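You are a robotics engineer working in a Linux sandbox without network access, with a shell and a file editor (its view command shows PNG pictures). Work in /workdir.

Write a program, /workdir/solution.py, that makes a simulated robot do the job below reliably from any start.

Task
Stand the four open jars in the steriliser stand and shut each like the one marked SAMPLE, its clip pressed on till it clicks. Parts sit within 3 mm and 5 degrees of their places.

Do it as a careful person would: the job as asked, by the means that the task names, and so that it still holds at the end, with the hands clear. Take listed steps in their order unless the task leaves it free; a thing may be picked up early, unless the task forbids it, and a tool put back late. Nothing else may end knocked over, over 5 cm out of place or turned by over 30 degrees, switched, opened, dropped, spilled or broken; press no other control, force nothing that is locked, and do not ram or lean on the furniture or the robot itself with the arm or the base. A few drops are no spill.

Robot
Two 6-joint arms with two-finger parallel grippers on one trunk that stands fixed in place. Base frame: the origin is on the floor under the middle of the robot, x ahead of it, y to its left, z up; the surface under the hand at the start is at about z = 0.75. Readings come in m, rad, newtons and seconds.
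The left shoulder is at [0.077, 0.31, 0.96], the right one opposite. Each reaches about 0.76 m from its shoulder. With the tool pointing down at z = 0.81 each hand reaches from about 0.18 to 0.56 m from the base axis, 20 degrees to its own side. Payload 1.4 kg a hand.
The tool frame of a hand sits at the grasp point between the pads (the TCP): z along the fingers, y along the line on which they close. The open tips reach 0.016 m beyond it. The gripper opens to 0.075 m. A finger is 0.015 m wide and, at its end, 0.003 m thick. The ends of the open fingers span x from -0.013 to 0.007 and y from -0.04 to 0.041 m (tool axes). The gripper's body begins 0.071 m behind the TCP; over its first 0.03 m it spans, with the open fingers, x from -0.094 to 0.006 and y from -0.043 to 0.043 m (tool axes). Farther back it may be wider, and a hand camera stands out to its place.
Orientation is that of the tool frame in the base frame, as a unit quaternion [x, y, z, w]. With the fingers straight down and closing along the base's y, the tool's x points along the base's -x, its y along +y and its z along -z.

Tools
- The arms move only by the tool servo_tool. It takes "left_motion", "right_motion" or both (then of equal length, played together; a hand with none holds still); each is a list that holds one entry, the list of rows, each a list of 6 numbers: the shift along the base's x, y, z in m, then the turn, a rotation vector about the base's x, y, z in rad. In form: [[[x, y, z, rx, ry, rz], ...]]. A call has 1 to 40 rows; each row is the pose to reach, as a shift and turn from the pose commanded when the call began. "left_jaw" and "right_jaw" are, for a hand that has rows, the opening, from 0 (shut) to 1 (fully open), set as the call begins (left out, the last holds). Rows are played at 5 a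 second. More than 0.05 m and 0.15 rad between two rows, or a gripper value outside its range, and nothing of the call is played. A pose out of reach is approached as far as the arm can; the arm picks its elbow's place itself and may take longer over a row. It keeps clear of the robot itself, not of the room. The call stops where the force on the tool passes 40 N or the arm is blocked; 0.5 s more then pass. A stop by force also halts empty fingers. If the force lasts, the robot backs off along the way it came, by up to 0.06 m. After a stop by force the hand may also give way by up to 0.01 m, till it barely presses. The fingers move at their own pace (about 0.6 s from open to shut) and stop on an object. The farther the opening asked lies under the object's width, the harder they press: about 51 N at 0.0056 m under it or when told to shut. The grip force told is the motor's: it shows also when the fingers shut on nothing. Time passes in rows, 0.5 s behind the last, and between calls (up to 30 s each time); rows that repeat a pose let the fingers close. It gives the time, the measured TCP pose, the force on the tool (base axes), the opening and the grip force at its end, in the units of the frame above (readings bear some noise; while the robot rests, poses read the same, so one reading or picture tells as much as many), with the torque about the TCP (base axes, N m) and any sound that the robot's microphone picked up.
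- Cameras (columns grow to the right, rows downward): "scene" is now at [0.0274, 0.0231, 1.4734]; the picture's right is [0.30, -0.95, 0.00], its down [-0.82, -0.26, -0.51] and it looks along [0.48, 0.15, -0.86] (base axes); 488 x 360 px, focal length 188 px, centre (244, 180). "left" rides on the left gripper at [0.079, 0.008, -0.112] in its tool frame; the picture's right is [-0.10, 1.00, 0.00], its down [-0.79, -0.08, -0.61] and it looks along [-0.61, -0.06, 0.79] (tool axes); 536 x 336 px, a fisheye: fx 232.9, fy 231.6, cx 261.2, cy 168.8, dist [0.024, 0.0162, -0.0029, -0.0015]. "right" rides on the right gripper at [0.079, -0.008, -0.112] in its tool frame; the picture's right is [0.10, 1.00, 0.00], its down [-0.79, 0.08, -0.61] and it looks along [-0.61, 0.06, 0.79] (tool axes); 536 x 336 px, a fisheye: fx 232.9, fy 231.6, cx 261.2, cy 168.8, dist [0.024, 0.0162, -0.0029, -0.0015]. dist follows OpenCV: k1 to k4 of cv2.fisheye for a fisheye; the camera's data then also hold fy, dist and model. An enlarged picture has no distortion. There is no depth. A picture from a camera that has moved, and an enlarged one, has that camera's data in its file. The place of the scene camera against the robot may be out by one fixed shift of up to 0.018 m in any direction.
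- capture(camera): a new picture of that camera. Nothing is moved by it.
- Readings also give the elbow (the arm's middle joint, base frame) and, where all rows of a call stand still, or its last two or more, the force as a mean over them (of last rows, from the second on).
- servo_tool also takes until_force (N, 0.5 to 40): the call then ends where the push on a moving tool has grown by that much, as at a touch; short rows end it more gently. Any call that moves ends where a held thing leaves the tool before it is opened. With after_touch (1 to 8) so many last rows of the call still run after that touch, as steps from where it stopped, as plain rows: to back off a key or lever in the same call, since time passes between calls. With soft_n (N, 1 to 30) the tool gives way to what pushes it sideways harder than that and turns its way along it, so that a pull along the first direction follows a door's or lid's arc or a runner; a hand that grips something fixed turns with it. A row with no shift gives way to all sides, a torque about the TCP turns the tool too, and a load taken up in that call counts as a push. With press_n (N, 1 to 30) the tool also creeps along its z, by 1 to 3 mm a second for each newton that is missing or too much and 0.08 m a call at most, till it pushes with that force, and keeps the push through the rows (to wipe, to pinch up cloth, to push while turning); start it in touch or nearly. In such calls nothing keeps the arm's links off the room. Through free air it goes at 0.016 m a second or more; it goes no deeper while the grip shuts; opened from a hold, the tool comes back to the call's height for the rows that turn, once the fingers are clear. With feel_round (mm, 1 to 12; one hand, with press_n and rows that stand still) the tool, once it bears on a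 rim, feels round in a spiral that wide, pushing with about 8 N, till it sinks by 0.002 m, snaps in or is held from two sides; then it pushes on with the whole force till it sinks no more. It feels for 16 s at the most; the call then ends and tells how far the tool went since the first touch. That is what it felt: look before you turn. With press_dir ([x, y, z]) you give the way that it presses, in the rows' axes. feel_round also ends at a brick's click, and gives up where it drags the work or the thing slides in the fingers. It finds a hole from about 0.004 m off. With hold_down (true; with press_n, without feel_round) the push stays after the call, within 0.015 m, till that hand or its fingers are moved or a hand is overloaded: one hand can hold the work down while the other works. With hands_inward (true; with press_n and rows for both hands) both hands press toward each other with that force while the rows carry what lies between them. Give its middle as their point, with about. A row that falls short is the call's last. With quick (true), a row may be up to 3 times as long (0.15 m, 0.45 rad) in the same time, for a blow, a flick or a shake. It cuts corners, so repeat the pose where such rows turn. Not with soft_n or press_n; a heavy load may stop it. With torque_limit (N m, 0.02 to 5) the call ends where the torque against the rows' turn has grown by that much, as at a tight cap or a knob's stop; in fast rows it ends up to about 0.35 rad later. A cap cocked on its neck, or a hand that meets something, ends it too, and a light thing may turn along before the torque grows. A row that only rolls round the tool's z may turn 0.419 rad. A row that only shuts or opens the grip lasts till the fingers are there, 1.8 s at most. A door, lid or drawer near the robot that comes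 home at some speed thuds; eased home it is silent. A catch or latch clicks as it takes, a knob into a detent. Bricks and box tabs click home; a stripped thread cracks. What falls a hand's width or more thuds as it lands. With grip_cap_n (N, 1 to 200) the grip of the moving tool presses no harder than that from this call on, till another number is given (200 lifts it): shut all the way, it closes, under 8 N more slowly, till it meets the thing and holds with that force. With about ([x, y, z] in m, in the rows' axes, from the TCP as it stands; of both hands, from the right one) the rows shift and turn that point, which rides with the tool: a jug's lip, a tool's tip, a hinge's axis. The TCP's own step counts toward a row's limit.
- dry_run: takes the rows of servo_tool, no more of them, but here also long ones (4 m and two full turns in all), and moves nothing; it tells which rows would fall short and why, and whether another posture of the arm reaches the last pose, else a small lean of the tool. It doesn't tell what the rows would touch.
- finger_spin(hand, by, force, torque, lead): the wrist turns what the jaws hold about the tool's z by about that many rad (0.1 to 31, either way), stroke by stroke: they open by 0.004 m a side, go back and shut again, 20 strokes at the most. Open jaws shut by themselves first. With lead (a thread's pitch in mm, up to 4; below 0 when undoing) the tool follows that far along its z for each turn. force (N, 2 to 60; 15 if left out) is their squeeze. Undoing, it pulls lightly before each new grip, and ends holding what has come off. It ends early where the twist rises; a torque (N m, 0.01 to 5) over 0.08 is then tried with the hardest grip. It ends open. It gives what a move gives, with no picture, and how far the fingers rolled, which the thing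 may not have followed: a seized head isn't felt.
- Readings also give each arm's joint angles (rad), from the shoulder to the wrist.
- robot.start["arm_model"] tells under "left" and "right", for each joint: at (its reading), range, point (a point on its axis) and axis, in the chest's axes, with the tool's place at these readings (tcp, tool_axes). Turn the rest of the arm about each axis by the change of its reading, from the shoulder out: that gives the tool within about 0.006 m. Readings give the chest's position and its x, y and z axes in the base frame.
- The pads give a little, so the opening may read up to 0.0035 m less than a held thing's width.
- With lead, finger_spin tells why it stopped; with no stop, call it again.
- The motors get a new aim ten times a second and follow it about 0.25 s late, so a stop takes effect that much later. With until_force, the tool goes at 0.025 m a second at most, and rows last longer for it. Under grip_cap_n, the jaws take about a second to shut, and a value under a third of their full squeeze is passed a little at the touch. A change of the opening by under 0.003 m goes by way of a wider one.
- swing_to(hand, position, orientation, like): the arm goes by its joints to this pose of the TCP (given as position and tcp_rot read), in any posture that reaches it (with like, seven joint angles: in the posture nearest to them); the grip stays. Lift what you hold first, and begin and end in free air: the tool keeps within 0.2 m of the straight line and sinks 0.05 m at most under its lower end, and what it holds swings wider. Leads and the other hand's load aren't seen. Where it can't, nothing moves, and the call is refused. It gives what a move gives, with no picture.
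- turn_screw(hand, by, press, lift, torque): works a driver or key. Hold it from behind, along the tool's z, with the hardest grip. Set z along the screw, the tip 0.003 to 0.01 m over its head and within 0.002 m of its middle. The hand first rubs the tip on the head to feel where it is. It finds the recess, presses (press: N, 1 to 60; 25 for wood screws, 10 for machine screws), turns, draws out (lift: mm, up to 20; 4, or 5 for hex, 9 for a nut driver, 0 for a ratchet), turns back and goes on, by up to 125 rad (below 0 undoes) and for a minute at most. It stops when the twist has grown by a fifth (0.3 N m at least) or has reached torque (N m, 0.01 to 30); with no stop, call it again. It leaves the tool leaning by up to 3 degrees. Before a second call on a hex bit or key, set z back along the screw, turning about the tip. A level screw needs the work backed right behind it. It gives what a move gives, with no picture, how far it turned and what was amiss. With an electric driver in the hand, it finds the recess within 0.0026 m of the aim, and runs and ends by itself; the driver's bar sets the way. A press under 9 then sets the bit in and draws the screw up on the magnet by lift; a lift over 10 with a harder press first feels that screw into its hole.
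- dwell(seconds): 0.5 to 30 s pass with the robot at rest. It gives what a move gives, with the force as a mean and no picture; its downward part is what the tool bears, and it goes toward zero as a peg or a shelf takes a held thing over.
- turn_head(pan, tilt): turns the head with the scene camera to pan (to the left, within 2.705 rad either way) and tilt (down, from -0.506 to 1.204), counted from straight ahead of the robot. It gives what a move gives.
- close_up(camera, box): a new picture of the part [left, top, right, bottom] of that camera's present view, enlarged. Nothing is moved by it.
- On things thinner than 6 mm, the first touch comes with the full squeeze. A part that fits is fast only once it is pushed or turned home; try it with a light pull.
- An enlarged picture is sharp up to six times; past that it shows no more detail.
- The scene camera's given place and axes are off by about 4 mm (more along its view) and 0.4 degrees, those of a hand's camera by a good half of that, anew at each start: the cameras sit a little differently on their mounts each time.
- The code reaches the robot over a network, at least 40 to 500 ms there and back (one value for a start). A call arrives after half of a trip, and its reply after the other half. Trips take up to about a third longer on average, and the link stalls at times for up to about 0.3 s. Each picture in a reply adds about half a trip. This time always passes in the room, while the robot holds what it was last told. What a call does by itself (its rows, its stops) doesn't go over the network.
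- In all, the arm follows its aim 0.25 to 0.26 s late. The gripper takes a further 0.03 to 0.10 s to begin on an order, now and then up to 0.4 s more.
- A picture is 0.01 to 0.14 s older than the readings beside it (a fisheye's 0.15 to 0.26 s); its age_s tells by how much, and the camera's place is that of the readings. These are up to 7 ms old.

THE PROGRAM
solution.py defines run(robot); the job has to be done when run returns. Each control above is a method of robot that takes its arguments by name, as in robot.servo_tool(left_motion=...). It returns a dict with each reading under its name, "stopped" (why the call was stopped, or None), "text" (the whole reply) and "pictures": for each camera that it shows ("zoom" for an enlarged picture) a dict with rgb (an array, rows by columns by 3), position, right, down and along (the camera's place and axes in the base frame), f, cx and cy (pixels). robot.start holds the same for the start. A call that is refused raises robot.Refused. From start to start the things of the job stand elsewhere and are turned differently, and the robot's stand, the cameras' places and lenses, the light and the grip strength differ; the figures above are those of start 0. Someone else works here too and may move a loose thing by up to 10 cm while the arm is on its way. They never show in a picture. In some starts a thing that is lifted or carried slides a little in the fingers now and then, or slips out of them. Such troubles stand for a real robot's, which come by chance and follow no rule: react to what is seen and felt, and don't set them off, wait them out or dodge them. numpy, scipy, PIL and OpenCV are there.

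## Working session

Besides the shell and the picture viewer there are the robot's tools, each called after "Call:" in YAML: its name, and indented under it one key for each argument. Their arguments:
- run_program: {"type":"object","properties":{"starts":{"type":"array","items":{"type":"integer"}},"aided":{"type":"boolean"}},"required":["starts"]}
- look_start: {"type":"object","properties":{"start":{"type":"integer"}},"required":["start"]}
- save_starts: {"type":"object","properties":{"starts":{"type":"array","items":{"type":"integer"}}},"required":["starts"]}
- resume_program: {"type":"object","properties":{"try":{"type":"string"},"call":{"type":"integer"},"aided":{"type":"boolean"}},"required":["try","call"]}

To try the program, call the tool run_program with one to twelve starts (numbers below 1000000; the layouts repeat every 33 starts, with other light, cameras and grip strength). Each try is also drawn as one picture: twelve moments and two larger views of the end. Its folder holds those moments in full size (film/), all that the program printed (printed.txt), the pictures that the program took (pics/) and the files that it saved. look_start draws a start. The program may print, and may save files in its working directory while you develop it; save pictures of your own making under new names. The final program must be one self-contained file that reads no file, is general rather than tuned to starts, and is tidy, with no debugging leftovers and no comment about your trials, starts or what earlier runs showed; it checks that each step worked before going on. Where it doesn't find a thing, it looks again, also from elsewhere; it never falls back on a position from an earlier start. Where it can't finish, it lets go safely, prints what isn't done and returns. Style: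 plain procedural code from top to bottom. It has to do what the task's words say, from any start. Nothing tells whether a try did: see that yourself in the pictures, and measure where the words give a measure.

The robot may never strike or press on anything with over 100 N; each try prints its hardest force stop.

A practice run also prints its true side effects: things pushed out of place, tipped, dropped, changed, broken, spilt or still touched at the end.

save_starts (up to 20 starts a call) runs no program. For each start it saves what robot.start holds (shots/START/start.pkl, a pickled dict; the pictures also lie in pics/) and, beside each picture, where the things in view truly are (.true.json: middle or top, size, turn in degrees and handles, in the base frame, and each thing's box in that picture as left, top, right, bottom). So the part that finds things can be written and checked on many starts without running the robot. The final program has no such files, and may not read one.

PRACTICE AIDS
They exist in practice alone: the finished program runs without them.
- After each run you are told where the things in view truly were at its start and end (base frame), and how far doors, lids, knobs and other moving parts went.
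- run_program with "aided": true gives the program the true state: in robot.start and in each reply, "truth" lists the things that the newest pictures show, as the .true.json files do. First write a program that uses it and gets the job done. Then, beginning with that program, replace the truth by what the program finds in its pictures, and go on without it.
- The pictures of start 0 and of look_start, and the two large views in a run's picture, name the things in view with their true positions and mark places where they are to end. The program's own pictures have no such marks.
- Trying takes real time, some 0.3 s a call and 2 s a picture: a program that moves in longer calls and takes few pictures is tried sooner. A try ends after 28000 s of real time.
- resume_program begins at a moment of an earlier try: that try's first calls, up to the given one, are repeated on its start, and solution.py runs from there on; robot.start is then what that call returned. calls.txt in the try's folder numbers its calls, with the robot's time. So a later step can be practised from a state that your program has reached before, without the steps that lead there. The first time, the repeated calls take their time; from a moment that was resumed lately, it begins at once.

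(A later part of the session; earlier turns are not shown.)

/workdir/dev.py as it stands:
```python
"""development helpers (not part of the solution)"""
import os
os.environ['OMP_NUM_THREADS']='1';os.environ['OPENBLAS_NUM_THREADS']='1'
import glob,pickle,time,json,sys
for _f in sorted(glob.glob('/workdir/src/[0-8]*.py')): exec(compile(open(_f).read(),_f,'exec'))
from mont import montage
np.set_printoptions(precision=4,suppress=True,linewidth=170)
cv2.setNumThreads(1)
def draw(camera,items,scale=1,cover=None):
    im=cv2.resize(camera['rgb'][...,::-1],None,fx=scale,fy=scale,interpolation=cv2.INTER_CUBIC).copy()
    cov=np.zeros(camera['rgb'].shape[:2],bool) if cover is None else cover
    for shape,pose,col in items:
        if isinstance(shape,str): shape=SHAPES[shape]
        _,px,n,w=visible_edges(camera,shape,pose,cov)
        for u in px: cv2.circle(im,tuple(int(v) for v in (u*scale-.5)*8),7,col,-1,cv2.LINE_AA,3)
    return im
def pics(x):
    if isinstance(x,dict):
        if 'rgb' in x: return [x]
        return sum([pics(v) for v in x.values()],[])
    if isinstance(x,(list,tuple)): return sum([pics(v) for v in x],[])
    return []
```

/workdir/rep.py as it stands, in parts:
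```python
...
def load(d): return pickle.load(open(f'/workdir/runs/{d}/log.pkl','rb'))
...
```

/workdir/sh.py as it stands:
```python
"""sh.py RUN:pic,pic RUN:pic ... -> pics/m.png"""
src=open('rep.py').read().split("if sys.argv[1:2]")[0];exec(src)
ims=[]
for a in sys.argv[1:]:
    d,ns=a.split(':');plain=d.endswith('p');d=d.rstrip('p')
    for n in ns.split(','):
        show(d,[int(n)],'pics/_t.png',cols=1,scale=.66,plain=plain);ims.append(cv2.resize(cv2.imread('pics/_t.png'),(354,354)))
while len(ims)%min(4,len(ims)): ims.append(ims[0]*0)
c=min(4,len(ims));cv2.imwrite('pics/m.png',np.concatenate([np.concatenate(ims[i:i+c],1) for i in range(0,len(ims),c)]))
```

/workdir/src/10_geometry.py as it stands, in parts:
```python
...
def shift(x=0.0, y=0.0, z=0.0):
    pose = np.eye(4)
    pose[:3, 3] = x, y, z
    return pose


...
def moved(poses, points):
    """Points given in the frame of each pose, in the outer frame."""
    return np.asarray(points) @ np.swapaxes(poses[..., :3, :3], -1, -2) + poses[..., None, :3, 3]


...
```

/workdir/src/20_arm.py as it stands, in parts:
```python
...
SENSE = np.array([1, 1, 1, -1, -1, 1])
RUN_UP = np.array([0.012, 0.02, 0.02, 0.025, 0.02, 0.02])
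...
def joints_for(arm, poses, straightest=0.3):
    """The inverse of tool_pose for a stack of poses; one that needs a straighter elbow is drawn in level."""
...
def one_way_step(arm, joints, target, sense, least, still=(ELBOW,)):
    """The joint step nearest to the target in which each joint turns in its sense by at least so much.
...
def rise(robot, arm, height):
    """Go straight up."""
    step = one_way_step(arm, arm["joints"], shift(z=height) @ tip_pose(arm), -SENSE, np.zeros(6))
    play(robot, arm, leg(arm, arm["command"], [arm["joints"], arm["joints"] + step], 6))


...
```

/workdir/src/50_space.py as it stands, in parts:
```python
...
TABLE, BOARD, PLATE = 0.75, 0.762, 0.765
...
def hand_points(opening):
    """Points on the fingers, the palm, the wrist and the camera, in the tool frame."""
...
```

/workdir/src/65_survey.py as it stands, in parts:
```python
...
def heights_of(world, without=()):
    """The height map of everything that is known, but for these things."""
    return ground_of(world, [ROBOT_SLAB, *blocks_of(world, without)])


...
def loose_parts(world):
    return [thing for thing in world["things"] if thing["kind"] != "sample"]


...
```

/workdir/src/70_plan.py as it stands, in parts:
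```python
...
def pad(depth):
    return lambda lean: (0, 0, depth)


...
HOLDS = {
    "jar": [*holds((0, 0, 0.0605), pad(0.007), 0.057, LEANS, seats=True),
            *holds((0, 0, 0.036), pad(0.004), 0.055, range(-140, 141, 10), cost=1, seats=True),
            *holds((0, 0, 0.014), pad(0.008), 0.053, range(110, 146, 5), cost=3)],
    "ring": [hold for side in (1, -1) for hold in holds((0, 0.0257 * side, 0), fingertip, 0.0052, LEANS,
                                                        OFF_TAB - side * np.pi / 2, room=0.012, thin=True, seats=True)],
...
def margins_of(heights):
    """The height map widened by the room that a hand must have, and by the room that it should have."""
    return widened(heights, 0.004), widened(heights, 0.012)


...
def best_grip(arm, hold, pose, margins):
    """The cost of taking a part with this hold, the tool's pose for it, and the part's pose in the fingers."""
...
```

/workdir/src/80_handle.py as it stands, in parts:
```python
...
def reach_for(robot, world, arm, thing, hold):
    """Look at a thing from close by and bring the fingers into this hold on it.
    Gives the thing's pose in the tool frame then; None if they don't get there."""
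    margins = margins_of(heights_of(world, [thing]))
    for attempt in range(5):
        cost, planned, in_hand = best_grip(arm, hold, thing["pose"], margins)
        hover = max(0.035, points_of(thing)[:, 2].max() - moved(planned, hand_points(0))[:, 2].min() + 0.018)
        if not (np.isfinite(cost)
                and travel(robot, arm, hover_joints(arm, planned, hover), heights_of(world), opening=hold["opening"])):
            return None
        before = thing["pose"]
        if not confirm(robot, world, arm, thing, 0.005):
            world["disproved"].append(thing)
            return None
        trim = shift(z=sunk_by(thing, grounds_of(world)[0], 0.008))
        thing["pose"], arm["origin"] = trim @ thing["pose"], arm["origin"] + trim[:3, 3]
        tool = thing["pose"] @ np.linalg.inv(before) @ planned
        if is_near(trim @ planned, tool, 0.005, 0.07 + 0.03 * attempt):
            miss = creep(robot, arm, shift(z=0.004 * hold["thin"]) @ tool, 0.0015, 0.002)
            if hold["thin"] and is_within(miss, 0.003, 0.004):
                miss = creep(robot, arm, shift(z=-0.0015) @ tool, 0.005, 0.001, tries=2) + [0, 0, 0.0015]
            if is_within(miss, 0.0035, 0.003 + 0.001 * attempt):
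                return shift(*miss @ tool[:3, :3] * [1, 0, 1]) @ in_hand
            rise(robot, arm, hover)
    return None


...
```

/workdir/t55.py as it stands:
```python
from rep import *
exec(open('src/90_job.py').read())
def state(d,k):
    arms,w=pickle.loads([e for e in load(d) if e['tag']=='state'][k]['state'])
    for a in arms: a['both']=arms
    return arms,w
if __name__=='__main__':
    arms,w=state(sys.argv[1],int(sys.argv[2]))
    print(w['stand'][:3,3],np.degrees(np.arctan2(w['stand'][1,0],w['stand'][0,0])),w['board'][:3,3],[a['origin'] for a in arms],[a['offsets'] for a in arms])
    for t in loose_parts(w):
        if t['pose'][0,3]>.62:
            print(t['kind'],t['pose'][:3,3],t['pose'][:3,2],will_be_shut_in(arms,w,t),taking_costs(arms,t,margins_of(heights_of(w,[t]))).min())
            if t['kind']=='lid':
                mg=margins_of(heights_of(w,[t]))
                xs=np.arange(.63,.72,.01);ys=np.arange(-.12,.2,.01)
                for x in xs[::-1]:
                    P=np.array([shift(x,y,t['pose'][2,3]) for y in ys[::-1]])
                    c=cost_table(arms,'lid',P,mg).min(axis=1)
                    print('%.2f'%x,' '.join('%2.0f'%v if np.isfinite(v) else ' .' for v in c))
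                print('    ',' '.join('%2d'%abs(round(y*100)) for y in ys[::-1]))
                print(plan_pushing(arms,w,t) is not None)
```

```bash
cd /workdir && python3 rep.py 037_start155 12 23 2>&1 | grep -v '^  creep' | cut -c1-200 | tail -90; python3 sh.py 037_start155:1079,1166 037_start155p:1079,1166
```

```text
  fit729 refit clip 0.61 (0.1 -0.2 0.1|-0.0 -0.1 -0.1)
  took True 17.0
  holes 739 (0.0 -0.5 1.9|0.0 -0.0 0.1)
  fit739 held_part clip 0.67 (-0.0 0.5 0.9|0.5 0.1 -0.1)
  fit739 stack_foot None 0.41 (0.3 -0.4 0.3|0.0 0.0 0.0)
   lower True
  !! 750 None ['heard: snap']
  play 750 press_home 3 (449.1 1.7 818.0) [  6.  59.  39.  -5. -16.  10.] w17.0 -4
   press_home True
  holes 755 (0.3 0.2 2.5|0.3 -0.1 -0.1)
  fit755 stack_foot None 0.41 (-0.3 -0.8 0.3|0.0 0.0 0.0)
  put True (449.6 0.4 819.0) (0.6 -1.6 0.3)

#15 n765 t1509 clip left 25° [233. -21. 763.]->[451.  98. 819.] SEAT cost 5.1 cpu 24
  fit770 refit clip 0.58 (1.1 -3.2 -4.5|0.8 0.1 0.3)
  took False 36.8

#16 n780 t1564 clip right 14° [ 515. -162.  762.]->[251. 171. 762.] rest cost 5.3 cpu 20
  fit785 refit clip 0.59 (-3.0 -2.7 -5.4|1.0 4.8 -0.3)
  fit791 refit clip 0.66 (0.4 0.3 -2.5|0.3 2.1 0.4)
  took True 15.0
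  fit802 held_part clip 0.73 (-0.5 -0.6 0.4|0.6 -0.2 -0.4)
   lower True
  fit812 refit clip 0.48 (-0.5 -1.4 1.8|-0.5 0.6 0.3)
  put True (250.7 169.8 769.6) (-103.5 70.5 -49.1)

#17 n822 t1665 clip left 10° [251. 170. 770.]->[451.  98. 819.] SEAT cost 0.5 cpu 1
  fit827 refit clip 0.58 (-0.6 0.3 -7.7|7.0 -2.2 0.1)
  fit833 refit clip 0.56 (0.1 -0.8 -0.0|-0.2 -0.1 -0.2)
  took True 17.0
  holes 843 (-0.8 0.9 -0.1|0.1 0.0 -0.0)
  fit843 held_part clip 0.60 (-0.2 0.3 -0.2|0.4 0.5 -0.1)
  fit843 stack_foot None 0.43 (0.4 -0.1 0.6|0.0 0.0 0.0)
   lower True
  !! 849 None ['heard: snap']
  play 849 press_home 3 (450.4 97.8 818.0) [ 10.  54.  35. -24. -13.  12.] w17.0 -4
   press_home True
  holes 854 (0.0 0.3 1.2|0.2 -0.1 -0.3)
  fit854 stack_foot None 0.38 (-0.7 -0.1 0.6|0.0 0.0 0.0)
  put True (450.4 98.2 819.3) (0.7 0.2 0.6)

#18 n864 t1741 clip left 4° [234. -24. 756.]->[249. -39. 762.] rest cost 8.6 cpu 18
  fit869 refit clip 0.62 (-1.4 1.7 3.7|-0.7 0.5 -1.0)
  took True 15.2
  fit879 held_part clip 0.73 (-1.1 1.8 1.2|2.2 0.6 -0.3)
   lower True
  fit889 refit clip 0.69 (-0.6 0.6 0.0|0.7 2.1 -0.6)
  put True (248.7 -38.4 762.0) (-104.1 -41.8 -56.7)

#19 n899 t1825 clip right 4° [249. -38. 762.]->[352.   4. 819.] SEAT cost 0.1 cpu 1
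  fit904 refit clip 0.56 (1.4 0.3 0.4|-2.3 -0.2 1.6)
  took True 17.0
  holes 914 (-0.3 -0.1 0.1|0.1 0.1 0.2)
  fit914 held_part clip 0.62 (-1.5 -1.6 -0.2|-0.9 1.0 0.1)
  fit914 stack_foot None 0.48 (0.0 0.1 0.5|0.0 0.0 0.0)
   lower True
  !! 922 None ['heard: snap']
  play 922 press_home 3 (351.0 3.6 818.0) [  7.  53.  34. -27. -20.  14.] w17.0 -4
   press_home True
  holes 927 (-0.1 0.4 2.3|0.3 0.1 -0.0)
  fit927 stack_foot None 0.39 (-0.6 0.1 0.6|0.0 0.0 0.0)
  put True (351.9 4.0 819.3) (-1.1 1.3 0.6)

#20 n937 t1894 clip right 110° [ 542. -258.  763.]->[ 268. -274.  770.] rest cost 23.6 cpu 9
  fit942 refit clip 0.68 (-2.0 -1.4 0.6|-1.6 6.9 -0.1)
  took False 74.9

#21 n952 t1930 clip right 130° [ 540. -260.  767.]->[ 298. -275.  770.] rest cost 29.4 cpu 9
  fit957 refit clip 0.65 (0.0 -0.1 -3.5|-0.1 0.3 -0.1)
  took True 62.4
  fit968 held_part clip 0.66 (-1.3 5.1 0.2|-3.6 0.5 -0.6)
  fit974 held_part clip 0.68 (0.0 0.7 0.2|-0.0 0.3 -0.3)
   lower True
  fit984 refit clip 0.65 (3.0 1.3 2.5|-0.8 0.8 0.7)
  put True (300.5 -273.4 772.5) (-50.5 -276.4 -46.2)

#22 n994 t2016 clip right 50° [ 301. -273.  773.]->[312. 321. 762.] rest cost 12.8 cpu 9
  fit999 refit clip 0.76 (-3.2 2.3 -3.0|3.1 0.9 0.7)
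  fit1005 refit clip 0.70 (-0.0 0.5 -0.1|1.2 0.4 -0.1)
  fit1018 refit clip 0.67 (1.7 -0.0 0.3|1.1 0.3 -0.7)
  took False 75.0

#23 n1031 t2092 clip right 100° [ 299. -271.  773.]->[ 374. -160.  770.] rest cost 23.3 cpu 9
  fit1036 refit clip 0.70 (4.9 -2.0 -4.6|-4.1 -1.9 -0.5)
  fit1042 refit clip 0.69 (-0.1 0.1 -0.0|-0.2 0.1 -0.1)
  took True 67.8
  fit1054 held_part clip 0.69 (-1.2 -0.1 0.5|0.5 -0.9 -0.8)
   lower True
  fit1064 refit clip 0.63 (0.8 -0.8 1.3|-0.1 -0.2 -0.1)
  put True (375.0 -160.5 771.3) (23.0 -163.0 -47.4)
```

View /workdir/pics/m.png

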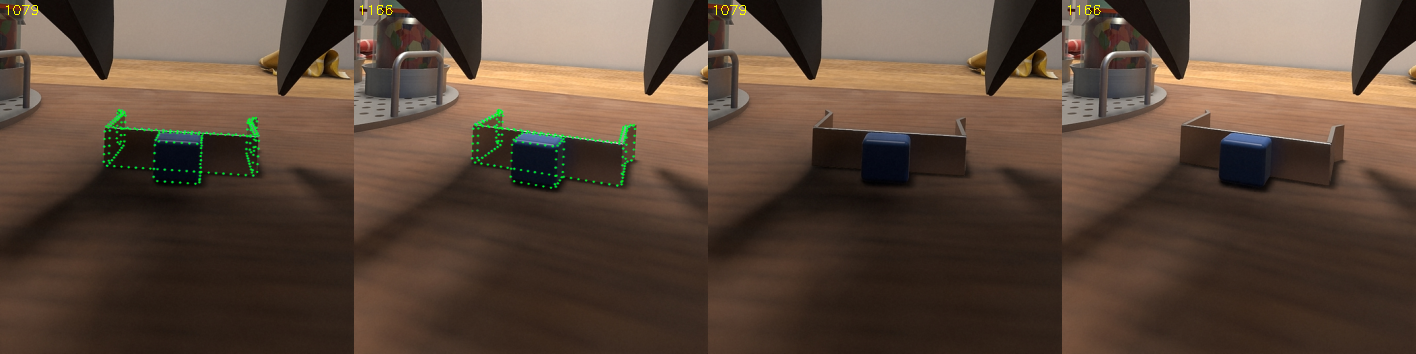

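```bash
cd /workdir && cat > t70.py <<'EOF'
from t55 import *
for k in (24,25,26,27,28,29):
    arms,w=state('037_start155',k)
    t=loose_parts(w)[0];arm=arms[1];mg=margins_of(heights_of(w,[t]))
    out=[]
    for i,h in enumerate(HOLDS['clip']):
        if h['width']!=0.066: continue
        c,tool,ih=best_grip(arm,h,t['pose'],mg)
        if np.isfinite(c):
            c0=best_grip(dict(arm,misses=[]),h,t['pose'],mg)[0]
            lean=np.degrees(np.arccos(-h['tools'][0][2,2]))
            low=moved(tool,hand_points(h['opening']))[:,2].min()-BOARD
            out.append('%.0f°:%.1f/%.1f low%.1f'%(lean,c,c0,low*1e3))
    print(k,t['missed'],len(arm['misses']),t['pose'][:3,3].round(4),' | '.join(out))
print(np.round(arm['misses'],2))
EOF
python3 t70.py
```

```text
24 0 2 [ 0.375  -0.1605  0.7713] 120°:3.7/3.7 low0.1 | 110°:1.5/1.4 low0.6 | 100°:1.2/1.2 low1.3 | 90°:1.1/1.1 low2.2 | 80°:1.2/1.2 low1.2 | 70°:1.5/1.5 low0.5 | 60°:2.0/2.0 low0.1 | 50°:2.8/2.8 low-0.0 | 40°:3.7/3.7 low0.1
25 1 3 [ 0.3766 -0.1593  0.7706] 120°:3.7/3.7 low-1.0 | 110°:1.5/1.4 low-0.5 | 100°:1.2/1.2 low0.2 | 90°:1.1/1.1 low1.0 | 80°:1.2/1.2 low0.1 | 70°:1.6/1.6 low-0.6 | 60°:2.1/2.1 low-1.0 | 50°:3.5/2.8 low-1.2 | 40°:6.4/5.8 low-1.0
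26 2 4 [ 0.3763 -0.1512  0.7705] 120°:4.2/4.2 low-1.0 | 110°:1.4/1.4 low-0.6 | 100°:1.2/1.1 low0.2 | 90°:1.1/1.1 low1.0 | 80°:1.2/1.2 low0.1 | 70°:1.5/1.5 low-0.6 | 60°:2.0/1.9 low-1.0 | 50°:3.4/2.6 low-1.2 | 40°:6.4/5.5 low-1.0
27 3 5 [ 0.377  -0.1449  0.7704] 110°:2.2/2.2 low-0.5 | 100°:1.9/1.9 low0.2 | 90°:1.0/1.0 low1.0 | 80°:1.1/1.1 low0.1 | 70°:1.4/1.4 low-0.6 | 60°:1.9/1.8 low-1.0 | 50°:3.4/2.5 low-1.1 | 40°:6.4/5.4 low-1.0
28 4 6 [ 0.3766 -0.1392  0.7704] 110°:4.2/4.1 low-0.6 | 100°:1.9/1.9 low0.1 | 90°:1.0/1.0 low1.0 | 80°:1.1/1.1 low0.1 | 70°:1.4/1.4 low-0.6 | 60°:1.9/1.8 low-1.0 | 50°:3.9/2.4 low-1.2 | 40°:6.6/5.3 low-1.0
29 5 7 [ 0.3755 -0.1376  0.7705] 110°:4.2/4.1 low-0.5 | 100°:3.1/3.1 low0.2 | 90°:1.0/1.0 low1.0 | 80°:1.1/1.1 low0.1 | 70°:1.4/1.4 low-0.6 | 60°:1.9/1.8 low-1.0 | 50°:4.2/2.4 low-1.2 | 40°:7.3/5.4 low-1.0
[[ 0.05  0.92  1.16  0.74  0.12 -0.06]
 [-0.52  0.6   2.14  0.87  0.66 -0.94]
 [ 0.62  0.15  2.71 -0.53 -0.46 -0.5 ]
 [ 0.59  0.15  2.74 -0.62 -0.32 -0.35]
 [ 0.54  0.15  2.76 -0.68 -0.19 -0.23]
 [ 0.41  0.16  2.77 -0.7   0.16  0.06]
 [ 0.51  0.15  2.77 -0.7  -0.07 -0.13]]
```

```bash
cd /workdir && for a in "148 4 4" "148 7 7" "151 4 4" "155 5 5"; do set -- $a; python3 rep.py 037_start$1 $2 $3 2>&1 | cut -c1-170 | grep -v '^$' | head -24; done
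```

```text
#4 n364 t705 ring left 14° [494. 376. 776.]->[475.  51. 830.] SEAT cost 0.8 cpu 0
  fit369 refit ring 0.78 (-2.3 1.7 -1.5|-0.7 1.6 -0.5)
  creep (-3.4 3.0 -31.7) (-0.4 -0.3 -10.9) (-0.2 -0.3 0.5) rot [ 0.   1.1 -0.4]
  creep (-0.2 -0.3 -5.0) (-1.8 -0.5 -2.3) (-1.8 -0.5 -2.2) rot [ 0.2  1.4 -0.8]
  took True 5.1
  holes 381 (-0.5 0.2 1.8|0.0 -0.1 -0.1)
  fit381 held_part ring 0.82 (-2.1 2.0 -0.6|8.8 7.1 4.4)
  fit381 stack_foot None 0.50 (0.4 -0.2 0.4|0.0 0.0 0.0)
  holes 387 (0.1 -0.1 -0.4|-0.1 -0.1 0.0)
  fit387 held_part ring 0.83 (-0.9 0.6 -1.7|-1.5 2.7 3.0)
  fit387 stack_foot None 0.48 (0.3 -0.1 0.1|0.0 0.0 0.0)
  holes 393 (0.7 -0.7 -0.1|-0.1 -0.2 -0.0)
  fit393 held_part ring 0.83 (-1.2 0.8 -1.7|-2.2 3.2 2.9)
  fit399 held_part ring 0.81 (-0.9 -0.1 -0.5|-0.8 0.5 2.8)
  creep (0.3 0.7 -32.7) (-1.8 0.1 -11.3) (-0.5 0.3 -1.6) rot [ 0.3 -0.6 -1.8]
  creep (-0.5 0.3 -5.6) (-1.5 -0.2 -2.5) (-0.7 -0.2 0.1) rot [ 0.2 -0.8 -1.8]
   lower True
  fit407 refit ring 0.79 (0.4 0.5 -0.7|0.3 -0.1 1.8)
  put False (491.9 378.2 775.6) (5.1 329.1 -53.9)
#7 n523 t969 ring left 10° [345. 377. 776.]->[377. -43. 830.] SEAT cost 0.6 cpu 0
  fit528 refit ring 0.77 (-2.0 1.6 -1.0|-0.9 1.9 -0.3)
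  creep (-1.2 1.0 -30.5) (-0.4 1.0 -8.9) (-1.6 -1.0 -2.0) (-0.1 -0.7 0.1) rot [-0.1  2.  -0.7]
  creep (-0.1 -0.7 -5.4) (-0.4 -0.8 -2.3) (-0.4 -0.9 -2.1) rot [-0.   1.9 -0.8]
  took True 5.4
  holes 541 (-0.3 -0.7 2.3|-0.3 0.1 -0.1)
  fit541 held_part ring 0.36 (0.2 -0.1 -1.1|0.3 2.1 -1.1)
  fit547 held_part ring 0.79 (0.2 0.1 -0.5|-0.6 -0.2 -0.4)
  creep (-0.2 -0.1 -31.4) (-0.9 -1.6 -10.4) (1.4 0.3 0.1) (-1.4 -0.7 -0.4) (-1.1 0.2 -0.4) rot [ 0.6  0.3 -0.8]
  creep (-1.1 0.2 -4.4) (-0.5 -0.1 0.3) rot [ 0.8 -0.2 -1. ]
   lower True
  fit556 refit ring 0.79 (0.8 4.2 -2.3|0.0 0.3 -0.6)
  put False (344.0 382.7 774.0) (-46.9 328.7 -55.5)
#4 n244 t437 ring left 10° [556. 504. 776.]->[511.  90. 830.] SEAT cost 0.9 cpu 0
  fit249 refit ring 0.84 (-2.6 1.5 -1.5|-0.6 1.5 -0.3)
  creep (-2.2 2.5 -32.2) (2.2 -0.2 -5.8) (1.1 -0.1 -0.6) rot [-0.1  1.3 -0.4]
  creep (1.1 -0.1 -6.1) (-0.4 -0.6 -1.9) (-0.3 -0.5 -1.8) rot [-0.   1.5 -0.4]
  took True 5.8
  holes 261 (-0.2 -1.3 2.7|-0.3 -0.0 -0.2)
  fit261 held_part ring 0.87 (-1.2 2.6 -1.7|7.8 5.2 3.8)
  fit261 stack_foot None 0.62 (0.5 0.5 0.0|0.0 0.0 0.0)
  holes 267 (0.4 -0.3 -0.4|-0.3 -0.1 -0.0)
  fit267 held_part ring 0.86 (-0.6 1.3 -1.5|0.3 3.1 2.7)
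  fit267 stack_foot None 0.57 (-0.0 0.1 0.2|0.0 0.0 0.0)
  holes 273 (0.3 -0.6 -0.3|-0.4 -0.2 -0.1)
  fit273 held_part ring 0.85 (-1.1 2.0 -0.5|0.3 1.2 4.9)
  fit279 held_part ring 0.85 (-0.4 -0.0 -0.2|-0.3 1.0 2.0)
  creep (1.3 0.9 -31.6) (-0.4 -0.2 -9.7) (-0.2 0.7 0.2) rot [ 0.5 -1.1 -0.6]
  creep (-0.2 0.7 -3.8) (0.1 -0.3 -0.7) rot [ 0.4 -1.3 -0.8]
   lower True
  fit286 refit ring 0.86 (0.7 0.4 -1.3|0.8 0.2 0.6)
  put False (465.0 408.1 760.7) (-47.8 222.6 -68.8)
#5 n340 t710 ring left 10° [495. 416. 776.]->[448.   2. 830.] SEAT cost 0.8 cpu 0
  fit345 refit ring 0.83 (-2.2 2.3 -1.2|-0.2 1.6 -0.5)
  creep (-2.8 2.7 -33.3) (-1.4 0.0 -10.0) (-0.4 0.1 -1.2) rot [-0.4  1.5  0.1]
  creep (-0.4 0.1 -6.7) (0.8 0.3 -2.8) (0.8 -0.0 -2.6) rot [-0.3  1.   0. ]
  took True 6.1
  holes 357 (-0.5 -0.8 2.7|-0.3 0.0 -0.1)
  fit357 held_part ring 0.82 (0.1 -1.0 1.4|-0.2 -4.5 -2.7)
  fit357 stack_foot None 0.59 (1.7 0.2 0.2|0.0 0.0 0.0)
  fit363 held_part ring 0.81 (-0.2 -0.0 0.1|-0.3 0.3 -0.5)
  creep (1.6 -0.5 -30.6) (0.6 0.0 -9.2) (-0.5 0.4 -0.6) rot [0.4 0.3 0.1]
  creep (-0.5 0.4 -4.6) (-3.0 0.7 -2.6) (-0.1 0.3 1.2) rot [ 0.5  0.1 -1.3]
   lower True
  fit371 refit ring 0.76 (0.5 0.1 -1.6|0.3 0.2 0.6)
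  put False (402.0 229.8 760.4) (47.5 131.6 -69.1)
```

```bash
cd /workdir && diff -rq src /tmp/src_bak6; grep -n 'hover_joints\|\["goal"\]' src/*.py; grep -n 'pad(0.008), 0.066' src/70_plan.py; cat mkresume.py
```

```text
Files src/10_geometry.py and /tmp/src_bak6/10_geometry.py differ
Files src/20_arm.py and /tmp/src_bak6/20_arm.py differ
Files src/65_survey.py and /tmp/src_bak6/65_survey.py differ
Files src/70_plan.py and /tmp/src_bak6/70_plan.py differ
Files src/80_handle.py and /tmp/src_bak6/80_handle.py differ
Files src/90_job.py and /tmp/src_bak6/90_job.py differ
src/20_arm.py:30:        arm["command"] = arm["goal"] = arm["joints"]
src/20_arm.py:154:def hover_joints(arm, target, height):
src/50_space.py:53:    arm["goal"] = goal
src/80_handle.py:73:                and travel(robot, arm, hover_joints(arm, planned, hover), heights_of(world), opening=hold["opening"])):
src/80_handle.py:221:        there = travel(robot, arm, hover_joints(arm, goal, hover), heights, moved(arm["tip"], SHAPES[kind][::7, :3]))
src/80_handle.py:256:            and travel(robot, arm, hover_joints(arm, tool, 0.045), heights_of(world), opening=FULL_OPENING)):
src/80_handle.py:261:        arrive(robot, arm, hover_joints(arm, tool, 0.045))
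src/80_handle.py:308:        arm["misses"].append(arm["goal"])
src/90_job.py:102:        worked = push(robot, world, arm, thing, move["hold"], move["goal"])
src/90_job.py:105:                  and put(robot, world, arm, thing, move["hold"], move["goal"], stack))
src/90_job.py:107:        arm["misses"].append(arm["goal"])
55:             *holds((0, 0, 0.018), pad(0.008), 0.066, range(-180, 180, 10), ALONG, cost=2, play=0.006, slews=SLEWS),
"""mkresume.py RUN K : exp/state.py holds the state before move K"""
from rep import *
import base64
e=[e for e in load(sys.argv[1]) if e['tag']=='state'][int(sys.argv[2])]
open('/workdir/exp/state.py','w').write('STATE=%r\n'%base64.b64encode(zlib.compress(e['state']))+'''def resumed(robot):
    arms,world=pickle.loads(zlib.decompress(base64.b64decode(STATE)))
    for a in arms: a['both']=arms
    return arms,world
LIMIT['moves']=%d
def main(robot): work(robot,*resumed(robot))
'''%int(sys.argv[3]));print('call',e['n'])
```

```bash
cd /workdir && for a in "158 17 20" "137 15 16" "141 20 20"; do set -- $a; echo "== $1"; python3 rep.py 037_start$1 $2 $3 2>&1 | cut -c1-150 | grep -v '^$' | grep -v '  fit' | head -22; done
```

```text
== 158
#17 n737 t1680 clip right 42° [ 670. -126.  750.]->[470.  82. 819.] SEAT cost 3.8 cpu 1
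  creep (-0.3 -2.3 -36.9) (0.8 1.0 -7.9) (0.5 -0.1 -1.2) rot [ 0.2 -0.  -0.1]
  took True 16.9
  holes 752 (0.5 0.5 3.5|0.2 -0.1 -0.1)
  creep (-0.0 0.5 -13.7) (0.1 -0.0 -1.2) rot [-1.8  1.6  0. ]
  creep (0.1 -0.0 -29.7) (-0.4 0.9 -7.8) (0.4 0.2 -1.4) rot [-0.3  0.6 -0.1]
  creep (0.4 0.2 -5.4) (-1.2 -1.2 -2.3) (-1.4 -1.3 -2.0) rot [-0.4  0.8 -0.1]
   lower True
  !! 758 None ['heard: snap']
  play 758 press_home 4 (468.5 81.7 817.0) [  6.  65.  45.  46. -20.  13.] w16.9 -4
   press_home True
  holes 763 (1.0 -0.2 2.2|0.4 -0.1 -0.2)
  put True (469.6 81.2 818.7) (-1.0 -1.5 -0.0)
#18 n773 t1762 clip right 40° [404.  22. 777.]->[365.  71. 762.] rest cost 12.1 cpu 8
  creep (0.5 0.4 -34.1) (0.4 0.6 -8.7) (-0.9 -0.7 -2.5) (-1.2 -1.6 -2.4) (-1.3 -1.8 -2.3) (-2.1 -2.7 -2.1) (-3.1 -2.7 -2.2) rot [-0.7  2.6  0.6]
  creep (1.1 0.8 -34.1) (1.6 1.0 -7.6) (-1.4 -1.0 -2.9) (-2.1 -1.8 -2.4) (-2.1 -3.1 -2.6) (-3.6 -3.8 -2.9) (-4.7 -4.9 -3.1) rot [0.4 3.  1.7]
  creep (-0.6 0.5 -34.3) (-0.2 0.6 -8.8) (-0.3 -1.8 -2.8) (-1.3 -2.0 -2.4) (-2.9 -2.3 -2.6) (-3.4 -3.0 -2.8) (-3.8 -4.2 -3.3) rot [0.2 2.8 1.6]
  creep (-0.1 1.9 -34.9) (-0.3 -0.2 -9.8) (-0.9 -0.9 -2.2) (-2.1 -1.3 -2.2) (-1.7 -2.4 -2.2) (-1.7 -3.8 -2.2) (-3.8 -3.7 -2.4) rot [-0.2  2.8  1.2]
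  took False 74.9
#19 n840 t1920 clip right 40° [405.  25. 770.]->[365.  71. 762.] rest cost 16.3 cpu 8
  creep (-0.3 0.9 -34.9) (0.8 1.3 -8.4) (-1.4 -2.0 -2.7) (-1.7 -2.4 -2.7) (-2.4 -3.5 -2.5) (-4.6 -4.0 -2.9) rot [-0.2  2.6  1.4]
  creep (0.7 0.9 -34.2) (0.2 0.7 -9.1) (-1.1 -0.7 -2.2) (-2.2 -1.7 -2.5) (-1.6 -2.6 -2.6) (-2.7 -4.5 -2.6) (-4.4 -4.9 -2.8) rot [-0.8  3.9  0.6]
== 137
#15 n680 t1308 clip right 40° [ 636. -154.  762.]->[359.  -5. 762.] rest cost 7.0 cpu 8
  took False 34.8
#16 n701 t1355 clip right 54° [ 634. -157.  759.]->[359.  -5. 762.] rest cost 11.9 cpu 8
  creep (-1.7 -0.3 -35.4) (1.1 0.7 -7.3) (-1.0 0.4 -1.2) rot [ 0.7 -2.4 -0.1]
  took True 14.8
  creep (0.7 0.6 -29.2) (0.8 0.6 -8.5) (-0.1 1.6 -0.3) (0.0 -2.5 -3.1) (0.5 -0.8 0.3) rot [ 0.9 -0.3  0.2]
  creep (0.5 -0.8 -3.7) (-0.9 -1.4 -3.3) (-1.2 -2.0 -3.2) rot [0.6 0.1 0.3]
   lower True
  put True (361.1 -3.1 766.9) (-102.1 -9.7 -51.8)
== 141
#20 n853 t1785 clip right 48° [653.  17. 751.]->[350. 295. 762.] rest cost 11.4 cpu 8
  creep (1.6 1.0 -28.5) (4.3 2.5 -1.4) (0.2 0.7 -5.1) (-3.2 -1.3 -6.9) (-1.4 -0.4 1.4) rot [-0.2  1.9 -0.5]
  took True 22.5
  creep (-0.9 -1.1 -31.9) (2.3 1.2 -6.6) (-0.8 0.1 -2.3) (-0.8 0.2 0.4) rot [-0.1  0.3  0.2]
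  creep (-0.8 0.2 -3.6) (0.3 0.3 -0.1) rot [ 0.1  0.  -0.1]
   lower True
  put False (591.8 -124.2 757.7) (39.4 -192.8 -61.0)
```

```bash
cd /workdir && cp -r src /tmp/src_bak7 && python3 - <<'EOF'
def sub(path, old, new, n=1):
    s = open(path).read()
    assert s.count(old) == n, (path, old, s.count(old))
    open(path, "w").write(s.replace(old, new))
sub("src/70_plan.py", "pad(0.008), 0.066,", "pad(0.0105), 0.066,")
sub("src/20_arm.py",
'''def hover_joints(arm, target, height):
    """Joints about this high over a target, from which all joints reach it in their sense."""
    joints = joints_for(arm, (target @ np.linalg.inv(arm["tip"]))[None])[0]
    return joints + one_way_step(arm, joints, shift(z=height) @ target, -SENSE, RUN_UP)
''',
'''def aim_over(arm, target, height):
    """Make a target the arm's goal. Gives joints about this high over it, from which all reach it in their sense."""
    arm["goal"] = joints_for(arm, (target @ np.linalg.inv(arm["tip"]))[None])[0]
    return arm["goal"] + one_way_step(arm, arm["goal"], shift(z=height) @ target, -SENSE, RUN_UP)
''')
sub("src/50_space.py", '''    arm["goal"] = goal\n''', "")
sub("src/80_handle.py", "hover_joints", "aim_over", 4)
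sub("src/80_handle.py",
'''    margins = margins_of(heights_of(world, [thing]))
    for attempt in range(5):
''',
'''    margins, above = margins_of(heights_of(world, [thing])), 0.002
    for attempt in range(5):
''')
sub("src/80_handle.py", '''@ tool, 0.0015, 0.002)''', '''@ tool, 0.0015, above)''')
sub("src/80_handle.py",
'''                return shift(*miss @ tool[:3, :3] * [1, 0, 1]) @ in_hand
            rise(robot, arm, hover)
''',
'''                return shift(*miss @ tool[:3, :3] * [1, 0, 1]) @ in_hand
            above += 0.001
            rise(robot, arm, hover)
''')
EOF
./build.sh && python3 lint.py; grep -l hover_joints exp/*.py *.py; python3 mkresume.py 037_start155 24 4 && ./build.sh exp/dbg.py exp/state.py; python3 t70.py | head -2 | cut -c1-220
```

```text
unused local pad {'lean'}
unused {'_', 'run'}
long []
exp/across.py
exp/d1.py
exp/d2.py
exp/r1.py
call 1074
24 0 2 [ 0.375  -0.1605  0.7713] 120°:3.8/3.8 low2.3 | 110°:1.5/1.4 low2.9 | 100°:1.2/1.2 low3.7 | 90°:1.1/1.1 low4.7 | 80°:1.2/1.2 low3.7 | 70°:1.5/1.5 low2.9 | 60°:2.0/2.0 low2.3 | 50°:2.8/2.8 low1.9 | 40°:3.7/3.7 low1
25 1 3 [ 0.3766 -0.1593  0.7706] 120°:3.8/3.8 low1.2 | 110°:1.5/1.4 low1.8 | 100°:1.2/1.2 low2.6 | 90°:1.1/1.1 low3.5 | 80°:1.2/1.2 low2.5 | 70°:1.6/1.6 low1.7 | 60°:2.1/2.1 low1.1 | 50°:3.5/2.8 low0.7 | 40°:4.9/3.8 low0
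```

Call:
resume_program:
  try: "037_start155"
  call: 1074
  aided: true

```text
start 155: the program ran to its end; ended at 2343 s after 77 calls; force stops 0; side effects: none; picture: runs/038_start155/film.png
truly, at the start (base frame, m): steriliser stand middle [0.409, 0.051, 0.783], turned -91.0 degrees; ratatouille jar middle [0.219, 0.176, 0.799], turned -176.0 degrees; orange rubber ring middle [0.284, 0.418, 0.777], turned 89.0 degrees; glass jar lid middle [0.247, -0.206, 0.769], turned 78.0 degrees; ratatouille jar middle [0.333, 0.222, 0.799], turned 76.0 degrees; orange rubber ring middle [0.358, 0.417, 0.777], turned 104.0 degrees; glass jar lid middle [0.434, -0.109, 0.769], turned 16.0 degrees; ratatouille jar middle [0.473, 0.254, 0.799], turned 89.0 degrees; orange rubber ring middle [0.432, 0.416, 0.777], turned 119.0 degrees; glass jar lid middle [0.282, -0.106, 0.769], turned 178.0 degrees; ratatouille jar middle [0.629, 0.229, 0.778], turned -86.0 degrees; orange rubber ring middle [0.506, 0.414, 0.777], turned 134.0 degrees; glass jar lid middle [0.405, -0.204, 0.769], turned -98.0 degrees; steel spring clip middle [0.566, -0.25, 0.763], turned 109.0 degrees; steel spring clip middle [0.526, -0.162, 0.777], turned 174.0 degrees; steel spring clip middle [0.305, -0.321, 0.783], turned 129.0 degrees
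truly, at the end (base frame, m): steriliser stand middle [0.409, 0.051, 0.783], turned -91.0 degrees; ratatouille jar middle [0.36, 0.005, 0.803], turned 94.0 degrees; orange rubber ring middle [0.459, 0.098, 0.831], turned 41.0 degrees; glass jar lid middle [0.363, 0.1, 0.84], turned -145.0 degrees; ratatouille jar middle [0.459, 0.098, 0.803], turned 77.0 degrees; orange rubber ring middle [0.363, 0.1, 0.831], turned -2.0 degrees; glass jar lid middle [0.36, 0.006, 0.84], turned 90.0 degrees; ratatouille jar middle [0.457, 0.002, 0.803], turned 89.0 degrees; orange rubber ring middle [0.359, 0.006, 0.831], turned -3.0 degrees; glass jar lid middle [0.459, 0.098, 0.84], turned -137.0 degrees; ratatouille jar middle [0.363, 0.099, 0.803], turned -83.0 degrees; orange rubber ring middle [0.457, 0.002, 0.831], turned 126.0 degrees; glass jar lid middle [0.457, 0.002, 0.84], turned -96.0 degrees; steel spring clip middle [0.363, 0.099, 0.84], turned -45.0 degrees; steel spring clip middle [0.459, 0.098, 0.84], turned -90.0 degrees; steel spring clip middle [0.457, 0.002, 0.84], turned 165.0 degrees
```

```bash
cd /workdir && python3 rep.py 038_start155 0 4 2>&1 | cut -c1-170 | grep -v '^$' | head -50; echo; python3 rep.py 037_start154 0 0 2>&1 | cut -c1-170 | grep -v '^$' | head -12;  python3 rep.py 037_start158 1 1 2>&1 | cut -c1-170 | grep -v '^$' | head -30
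```

```text
#0 n6 t0 clip right 40° [ 375. -161.  771.]->[ 247. -309.  762.] rest cost 12.8 cpu 12
  fit11 refit clip 0.65 (1.1 1.0 -2.1|-0.5 -0.2 -0.7)
  creep (3.2 2.7 -34.2) (2.5 1.2 -6.7) (1.2 0.9 -0.9) rot [ 0.   0.6 -0.9]
  took True 62.2
  fit21 held_part clip 0.53 (-0.5 2.2 1.7|4.1 1.2 0.1)
  fit27 held_part clip 0.59 (-0.0 -0.0 -0.2|-0.0 0.0 0.0)
  creep (-0.9 -0.4 -32.3) (-0.7 0.3 -9.1) (0.5 -0.4 -1.2) rot [-0.1 -0.1  0.1]
  creep (0.5 -0.4 -5.2) (0.4 -0.1 -0.7) rot [-0.  -0.1  0.2]
   lower True
  fit34 refit clip 0.53 (-0.1 -3.7 -0.4|-1.5 1.6 -0.4)
  put True (246.8 -312.7 761.6) (-104.1 -316.0 -57.1)
#1 n44 t2268 clip right 14° [ 247. -313.  762.]->[355.  98. 819.] SEAT cost 1.7 cpu 1
  fit49 refit clip 0.63 (2.3 -0.3 -0.8|1.9 -0.2 -0.0)
  creep (3.1 -2.5 -34.6) (1.0 -0.2 -8.5) (1.2 -0.0 -0.2) rot [ 1.7  0.1 -0.5]
  took True 17.0
  holes 59 (0.9 0.5 3.5|0.1 -0.1 -0.0)
  fit59 held_part clip 0.66 (-1.4 -1.4 0.3|-1.1 1.1 -0.2)
  fit59 stack_foot None 0.48 (-0.3 0.3 0.4|0.0 0.0 0.0)
  creep (0.9 1.6 -14.9) (0.6 2.1 1.4) (-0.6 -0.7 0.6) rot [-1.1  1.  -0.5]
  creep (-0.6 -0.7 -27.9) (1.0 0.5 -6.8) (1.2 1.6 -0.0) (0.7 0.7 -0.4) (-0.1 -0.4 -0.4) rot [ 0.6 -0.1 -0.4]
  creep (-0.1 -0.4 -4.4) (0.4 0.0 -2.0) (-0.1 0.2 -1.9) rot [ 0.8 -0.2 -0.4]
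   lower True
  !! 68 None ['heard: snap']
  play 68 press_home 3 (352.2 97.7 818.0) [  6.  62.  36.  -5. -22.   9.] w17.0 -4
   press_home True
  holes 73 (0.4 -0.3 2.0|0.1 0.0 -0.3)
  fit73 stack_foot None 0.42 (-0.5 -0.8 0.4|0.0 0.0 0.0)
  put True (353.9 97.5 819.1) (0.1 -1.1 0.4)

  fit20 mount_by_fingertips None 0.95 (0.5 -0.1 1.0|0.0 0.0 0.0)
   calibrate True
  fit55 mount_by_fingertips None 0.85 (-1.3 1.3 1.7|0.0 0.0 0.0)
   calibrate True
  fit96 refit jar 0.29 (2.5 -0.9 1.0|2.6 -0.1 1.2)
  fit134 refit jar 0.23 (1.8 7.4 -1.5|0.6 4.9 4.0)
#0 n267 t542 jar left 10° [525. 250. 763.]->[454.  12. 765.] SEAT cost 0.2 cpu 4
  fit272 refit jar 0.52 (1.5 2.2 -3.3|1.1 -1.6 -0.4)
  creep (-0.2 1.5 -44.8) (1.9 0.1 -8.1) (0.6 0.2 0.9) rot [-0.  -1.7 -0.3]
  took True 57.1
  holes 282 (-0.2 -0.5 4.0|-0.2 0.0 -0.1)
  fit282 held_part jar 0.56 (1.8 -0.1 0.3|-0.1 -1.6 -0.1)
#1 n128 t320 jar left 25° [569. 303. 763.]->[566.  82. 765.] SEAT cost 1.3 cpu 3
  fit133 refit jar 0.52 (1.7 2.6 -2.4|1.7 -1.1 0.3)
  creep (1.0 0.9 -44.7) (-1.8 -0.4 -10.1) (0.4 0.5 0.7) rot [ 0.5 -1.4 -0.1]
  took True 56.9
  holes 143 (0.2 -0.3 3.2|-0.1 -0.3 0.1)
  fit143 held_part jar 0.58 (6.4 -0.1 -0.4|0.0 -5.3 -0.0)
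  fit149 held_part jar 0.56 (0.0 -0.0 -0.1|-0.0 -0.0 -0.0)
  creep (0.3 -0.8 -32.0) (2.0 0.0 -8.4) (-1.2 -0.0 -0.4) rot [-0.   0.4  0.1]
  creep (-1.2 -0.0 -4.4) (-0.7 0.3 -0.7) rot [ 0.1  0.1 -0.2]
   lower True
  fit158 refit jar 0.55 (0.2 -1.1 -2.0|0.5 -0.2 2.2)
  put False (457.5 279.2 760.0) (-15.0 100.4 -5.0)
```

```bash
cd /workdir && cat > t71.py <<'EOF'
from t55 import *
L=load(sys.argv[1])
for e in L:
    if e['n']>int(sys.argv[2]): break
    if e['tag']=='view': print('view',e['n'])
    if e['tag'] in('in','out') and e['f']=='search': print(e['tag'],'search',e['n'])
    if e['tag']=='fit' and e['kind'] and e['by']=='refit' and e['n']>85 and e['support']>.3: print(' fit',e['n'],e['kind'],round(e['support'],2),e['pose'][:3,3].round(3))
arms,w=state(sys.argv[1],0)
for t in w['things']: print(t['kind'],t['pose'][:3,3].round(3),round(t['support'],2),t['doubtful'],t['missed'])
print('disproved',[(t['kind'],t['pose'][:3,3].round(3)) for t in w['disproved']],w['unfound'])
v=[e for e in L if e['tag']=='view'][1]
cv2.imwrite('pics/m.png',cv2.imdecode(v['png'],1))
EOF
python3 t71.py 037_start154 267 | tail -50
```

```text
 fit 248 jar 0.3 [0.474 0.069 0.766]
 fit 248 jar 0.32 [0.472 0.037 0.768]
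 fit 248 jar 0.31 [0.452 0.058 0.788]
 fit 248 jar 0.33 [0.446 0.052 0.786]
 fit 248 jar 0.31 [0.456 0.056 0.786]
 fit 248 jar 0.35 [0.515 0.026 0.789]
 fit 248 jar 0.33 [0.511 0.022 0.791]
 fit 248 jar 0.34 [0.533 0.025 0.793]
 fit 248 jar 0.35 [0.512 0.029 0.795]
 fit 248 jar 0.35 [0.508 0.026 0.797]
 fit 248 jar 0.33 [0.541 0.038 0.801]
 fit 254 jar 0.37 [0.693 0.534 0.75 ]
 fit 254 jar 0.36 [0.69  0.541 0.75 ]
 fit 254 jar 0.35 [0.69  0.529 0.75 ]
 fit 254 jar 0.35 [0.721 0.578 0.778]
 fit 254 jar 0.46 [0.749 0.559 0.777]
 fit 254 jar 0.33 [0.723 0.495 0.776]
 fit 254 jar 0.35 [0.439 0.471 0.777]
 fit 254 jar 0.34 [0.381 0.471 0.779]
 fit 263 jar 0.39 [0.715 0.283 0.749]
 fit 263 jar 0.36 [0.716 0.29  0.75 ]
 fit 263 jar 0.39 [0.714 0.277 0.75 ]
 fit 263 jar 0.4 [0.743 0.28  0.782]
 fit 263 jar 0.36 [0.746 0.248 0.777]
 fit 263 jar 0.36 [0.735 0.275 0.777]
 fit 263 jar 0.66 [0.795 0.359 0.751]
 fit 263 jar 0.62 [0.797 0.364 0.75 ]
 fit 263 jar 0.74 [0.795 0.345 0.751]
 fit 263 jar 0.6 [0.809 0.347 0.776]
 fit 263 jar 0.52 [0.82  0.347 0.777]
 fit 263 jar 0.59 [0.787 0.333 0.776]
out search 263
sample [ 0.463 -0.322  0.787] 0.49 False 0
clip [ 0.557 -0.029  0.758] 0.76 False 0
clip [ 0.346 -0.302  0.762] 0.74 False 0
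clip [ 0.507 -0.108  0.763] 0.73 False 0
clip [ 0.422 -0.158  0.762] 0.73 False 0
ring [0.276 0.427 0.776] 0.83 False 0
ring [0.35  0.427 0.776] 0.83 False 0
ring [0.424 0.426 0.776] 0.84 False 0
ring [0.499 0.426 0.776] 0.82 False 0
lid [ 0.342 -0.102  0.762] 0.7 False 0
lid [0.239 0.149 0.762] 0.66 False 0
lid [ 0.54  -0.194  0.769] 0.59 False 0
lid [ 0.21  -0.129  0.762] 0.58 False 0
jar [0.525 0.25  0.763] 0.67 False 0
jar [0.316 0.331 0.762] 0.65 False 0
jar [0.317 0.239 0.762] 0.63 False 0
jar [0.794 0.343 0.752] 0.74 False 0
disproved [('jar', array([0.784, 0.465, 0.782])), ('jar', array([0.833, 0.369, 0.777]))] 0
```

View /workdir/pics/m.png

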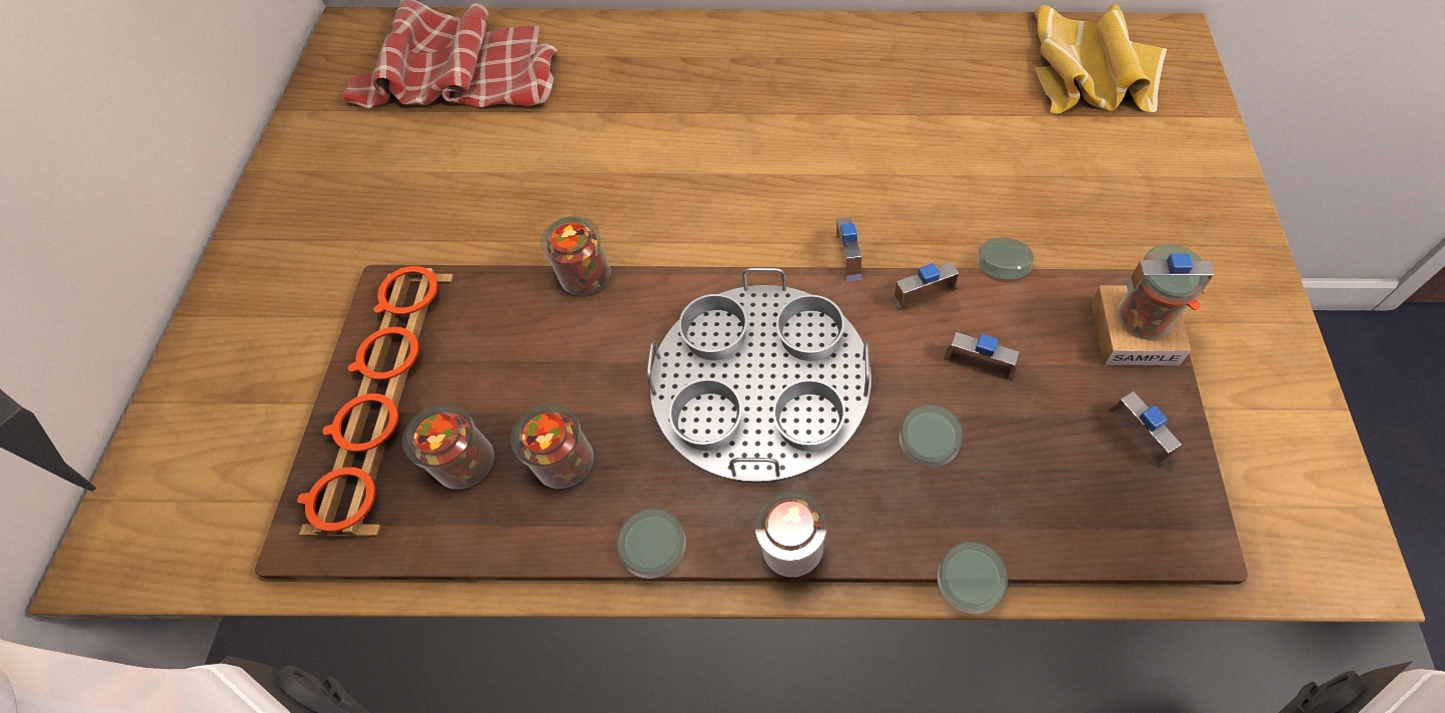

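```bash
cd /workdir && cat > t72.py <<'EOF'
from t55 import *
L=load(sys.argv[1])
ms=[e for e in L if e['tag']=='move']
for k in range(int(sys.argv[2])):
    arms,w=state(sys.argv[1],k)
    print(k,[len(s) for s in w['stacks']],[(t['pose'][:3,3].round(3).tolist(),round(t['support'],2)) for t in w['things'] if t['kind']=='jar'],len(w['disproved']),w['unfound'],w['lost'].round(2))
print([(e['tag'],e['n']) for e in L if e['tag']=='move' or e['tag']=='in' and e['f']=='search'][:16])
EOF
python3 t72.py 037_start154 10; ls shots | wc -l; ls *.py | tr '\n' ' '; ls runs | cut -c1-3 | sort | uniq -c | awk '$1>1{printf "%s:%s ",$2,$1}'
```

```text
0 [0, 0, 0, 0] [([0.525, 0.25, 0.763], np.float64(0.67)), ([0.316, 0.331, 0.762], np.float64(0.65)), ([0.317, 0.239, 0.762], np.float64(0.63)), ([0.794, 0.343, 0.752], np.float64(0.74))] 2 0 [0.8  0.35 0.79]
1 [0, 1, 0, 0] [([0.316, 0.331, 0.762], np.float64(0.65)), ([0.317, 0.239, 0.762], np.float64(0.64)), ([0.238, 0.03, 0.762], np.float64(0.62))] 3 0 [0.76 0.42 0.79]
2 [1, 1, 0, 0] [([0.317, 0.239, 0.762], np.float64(0.63)), ([0.238, 0.03, 0.762], np.float64(0.53))] 3 0 [0.45 0.11 0.8 ]
3 [1, 1, 0, 1] [([0.317, 0.239, 0.762], np.float64(0.63))] 3 0 [0.36 0.01 0.8 ]
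4 [1, 1, 1, 1] [] 3 0 [0.36 0.11 0.8 ]
5 [1, 2, 1, 1] [] 3 0 [0.45 0.01 0.83]
6 [2, 2, 1, 1] [] 3 0 [0.45 0.11 0.83]
7 [2, 2, 1, 2] [] 3 0 [0.36 0.01 0.83]
8 [2, 2, 2, 2] [] 3 0 [0.36 0.11 0.83]
9 [2, 2, 2, 2] [] 3 0 [0.36 0.11 0.83]
[('in', 96), ('in', 134), ('in', 204), ('move', 267), ('in', 304), ('in', 373), ('in', 447), ('move', 535), ('move', 573), ('move', 613), ('move', 651), ('move', 693), ('move', 732), ('move', 770), ('move', 804), ('move', 837)]
33
data.py dev.py k0.py lint.py lst.py mkresume.py mont.py ortho.py ov.py plan.py rep.py sh.py solution.py t1.py t10.py t11.py t12.py t13.py t14.py t15.py t16.py t17.py t18.py t19.py t2.py t20.py t21.py t22.py t23.py t24.py t25.py t26.py t27.py t28.py t29.py t2b.py t3.py t30.py t31.py t32.py t33.py t34.py t35.py t36.py t37.py t38.py t39.py t4.py t40.py t41.py t42.py t43.py t44.py t45.py t46.py t47.py t48.py t49.py t4b.py t5.py t50.py t51.py t52.py t53.py t54.py t55.py t56.py t57.py t58.py t59.py t6.py t60.py t61.py t62.py t63.py t64.py t65.py t66.py t70.py t71.py t72.py 006:2 010:2 012:12 017:2 019:6 020:2 021:12 023:12 024:6 026:12 027:12 033:12 036:12 037:12 
```

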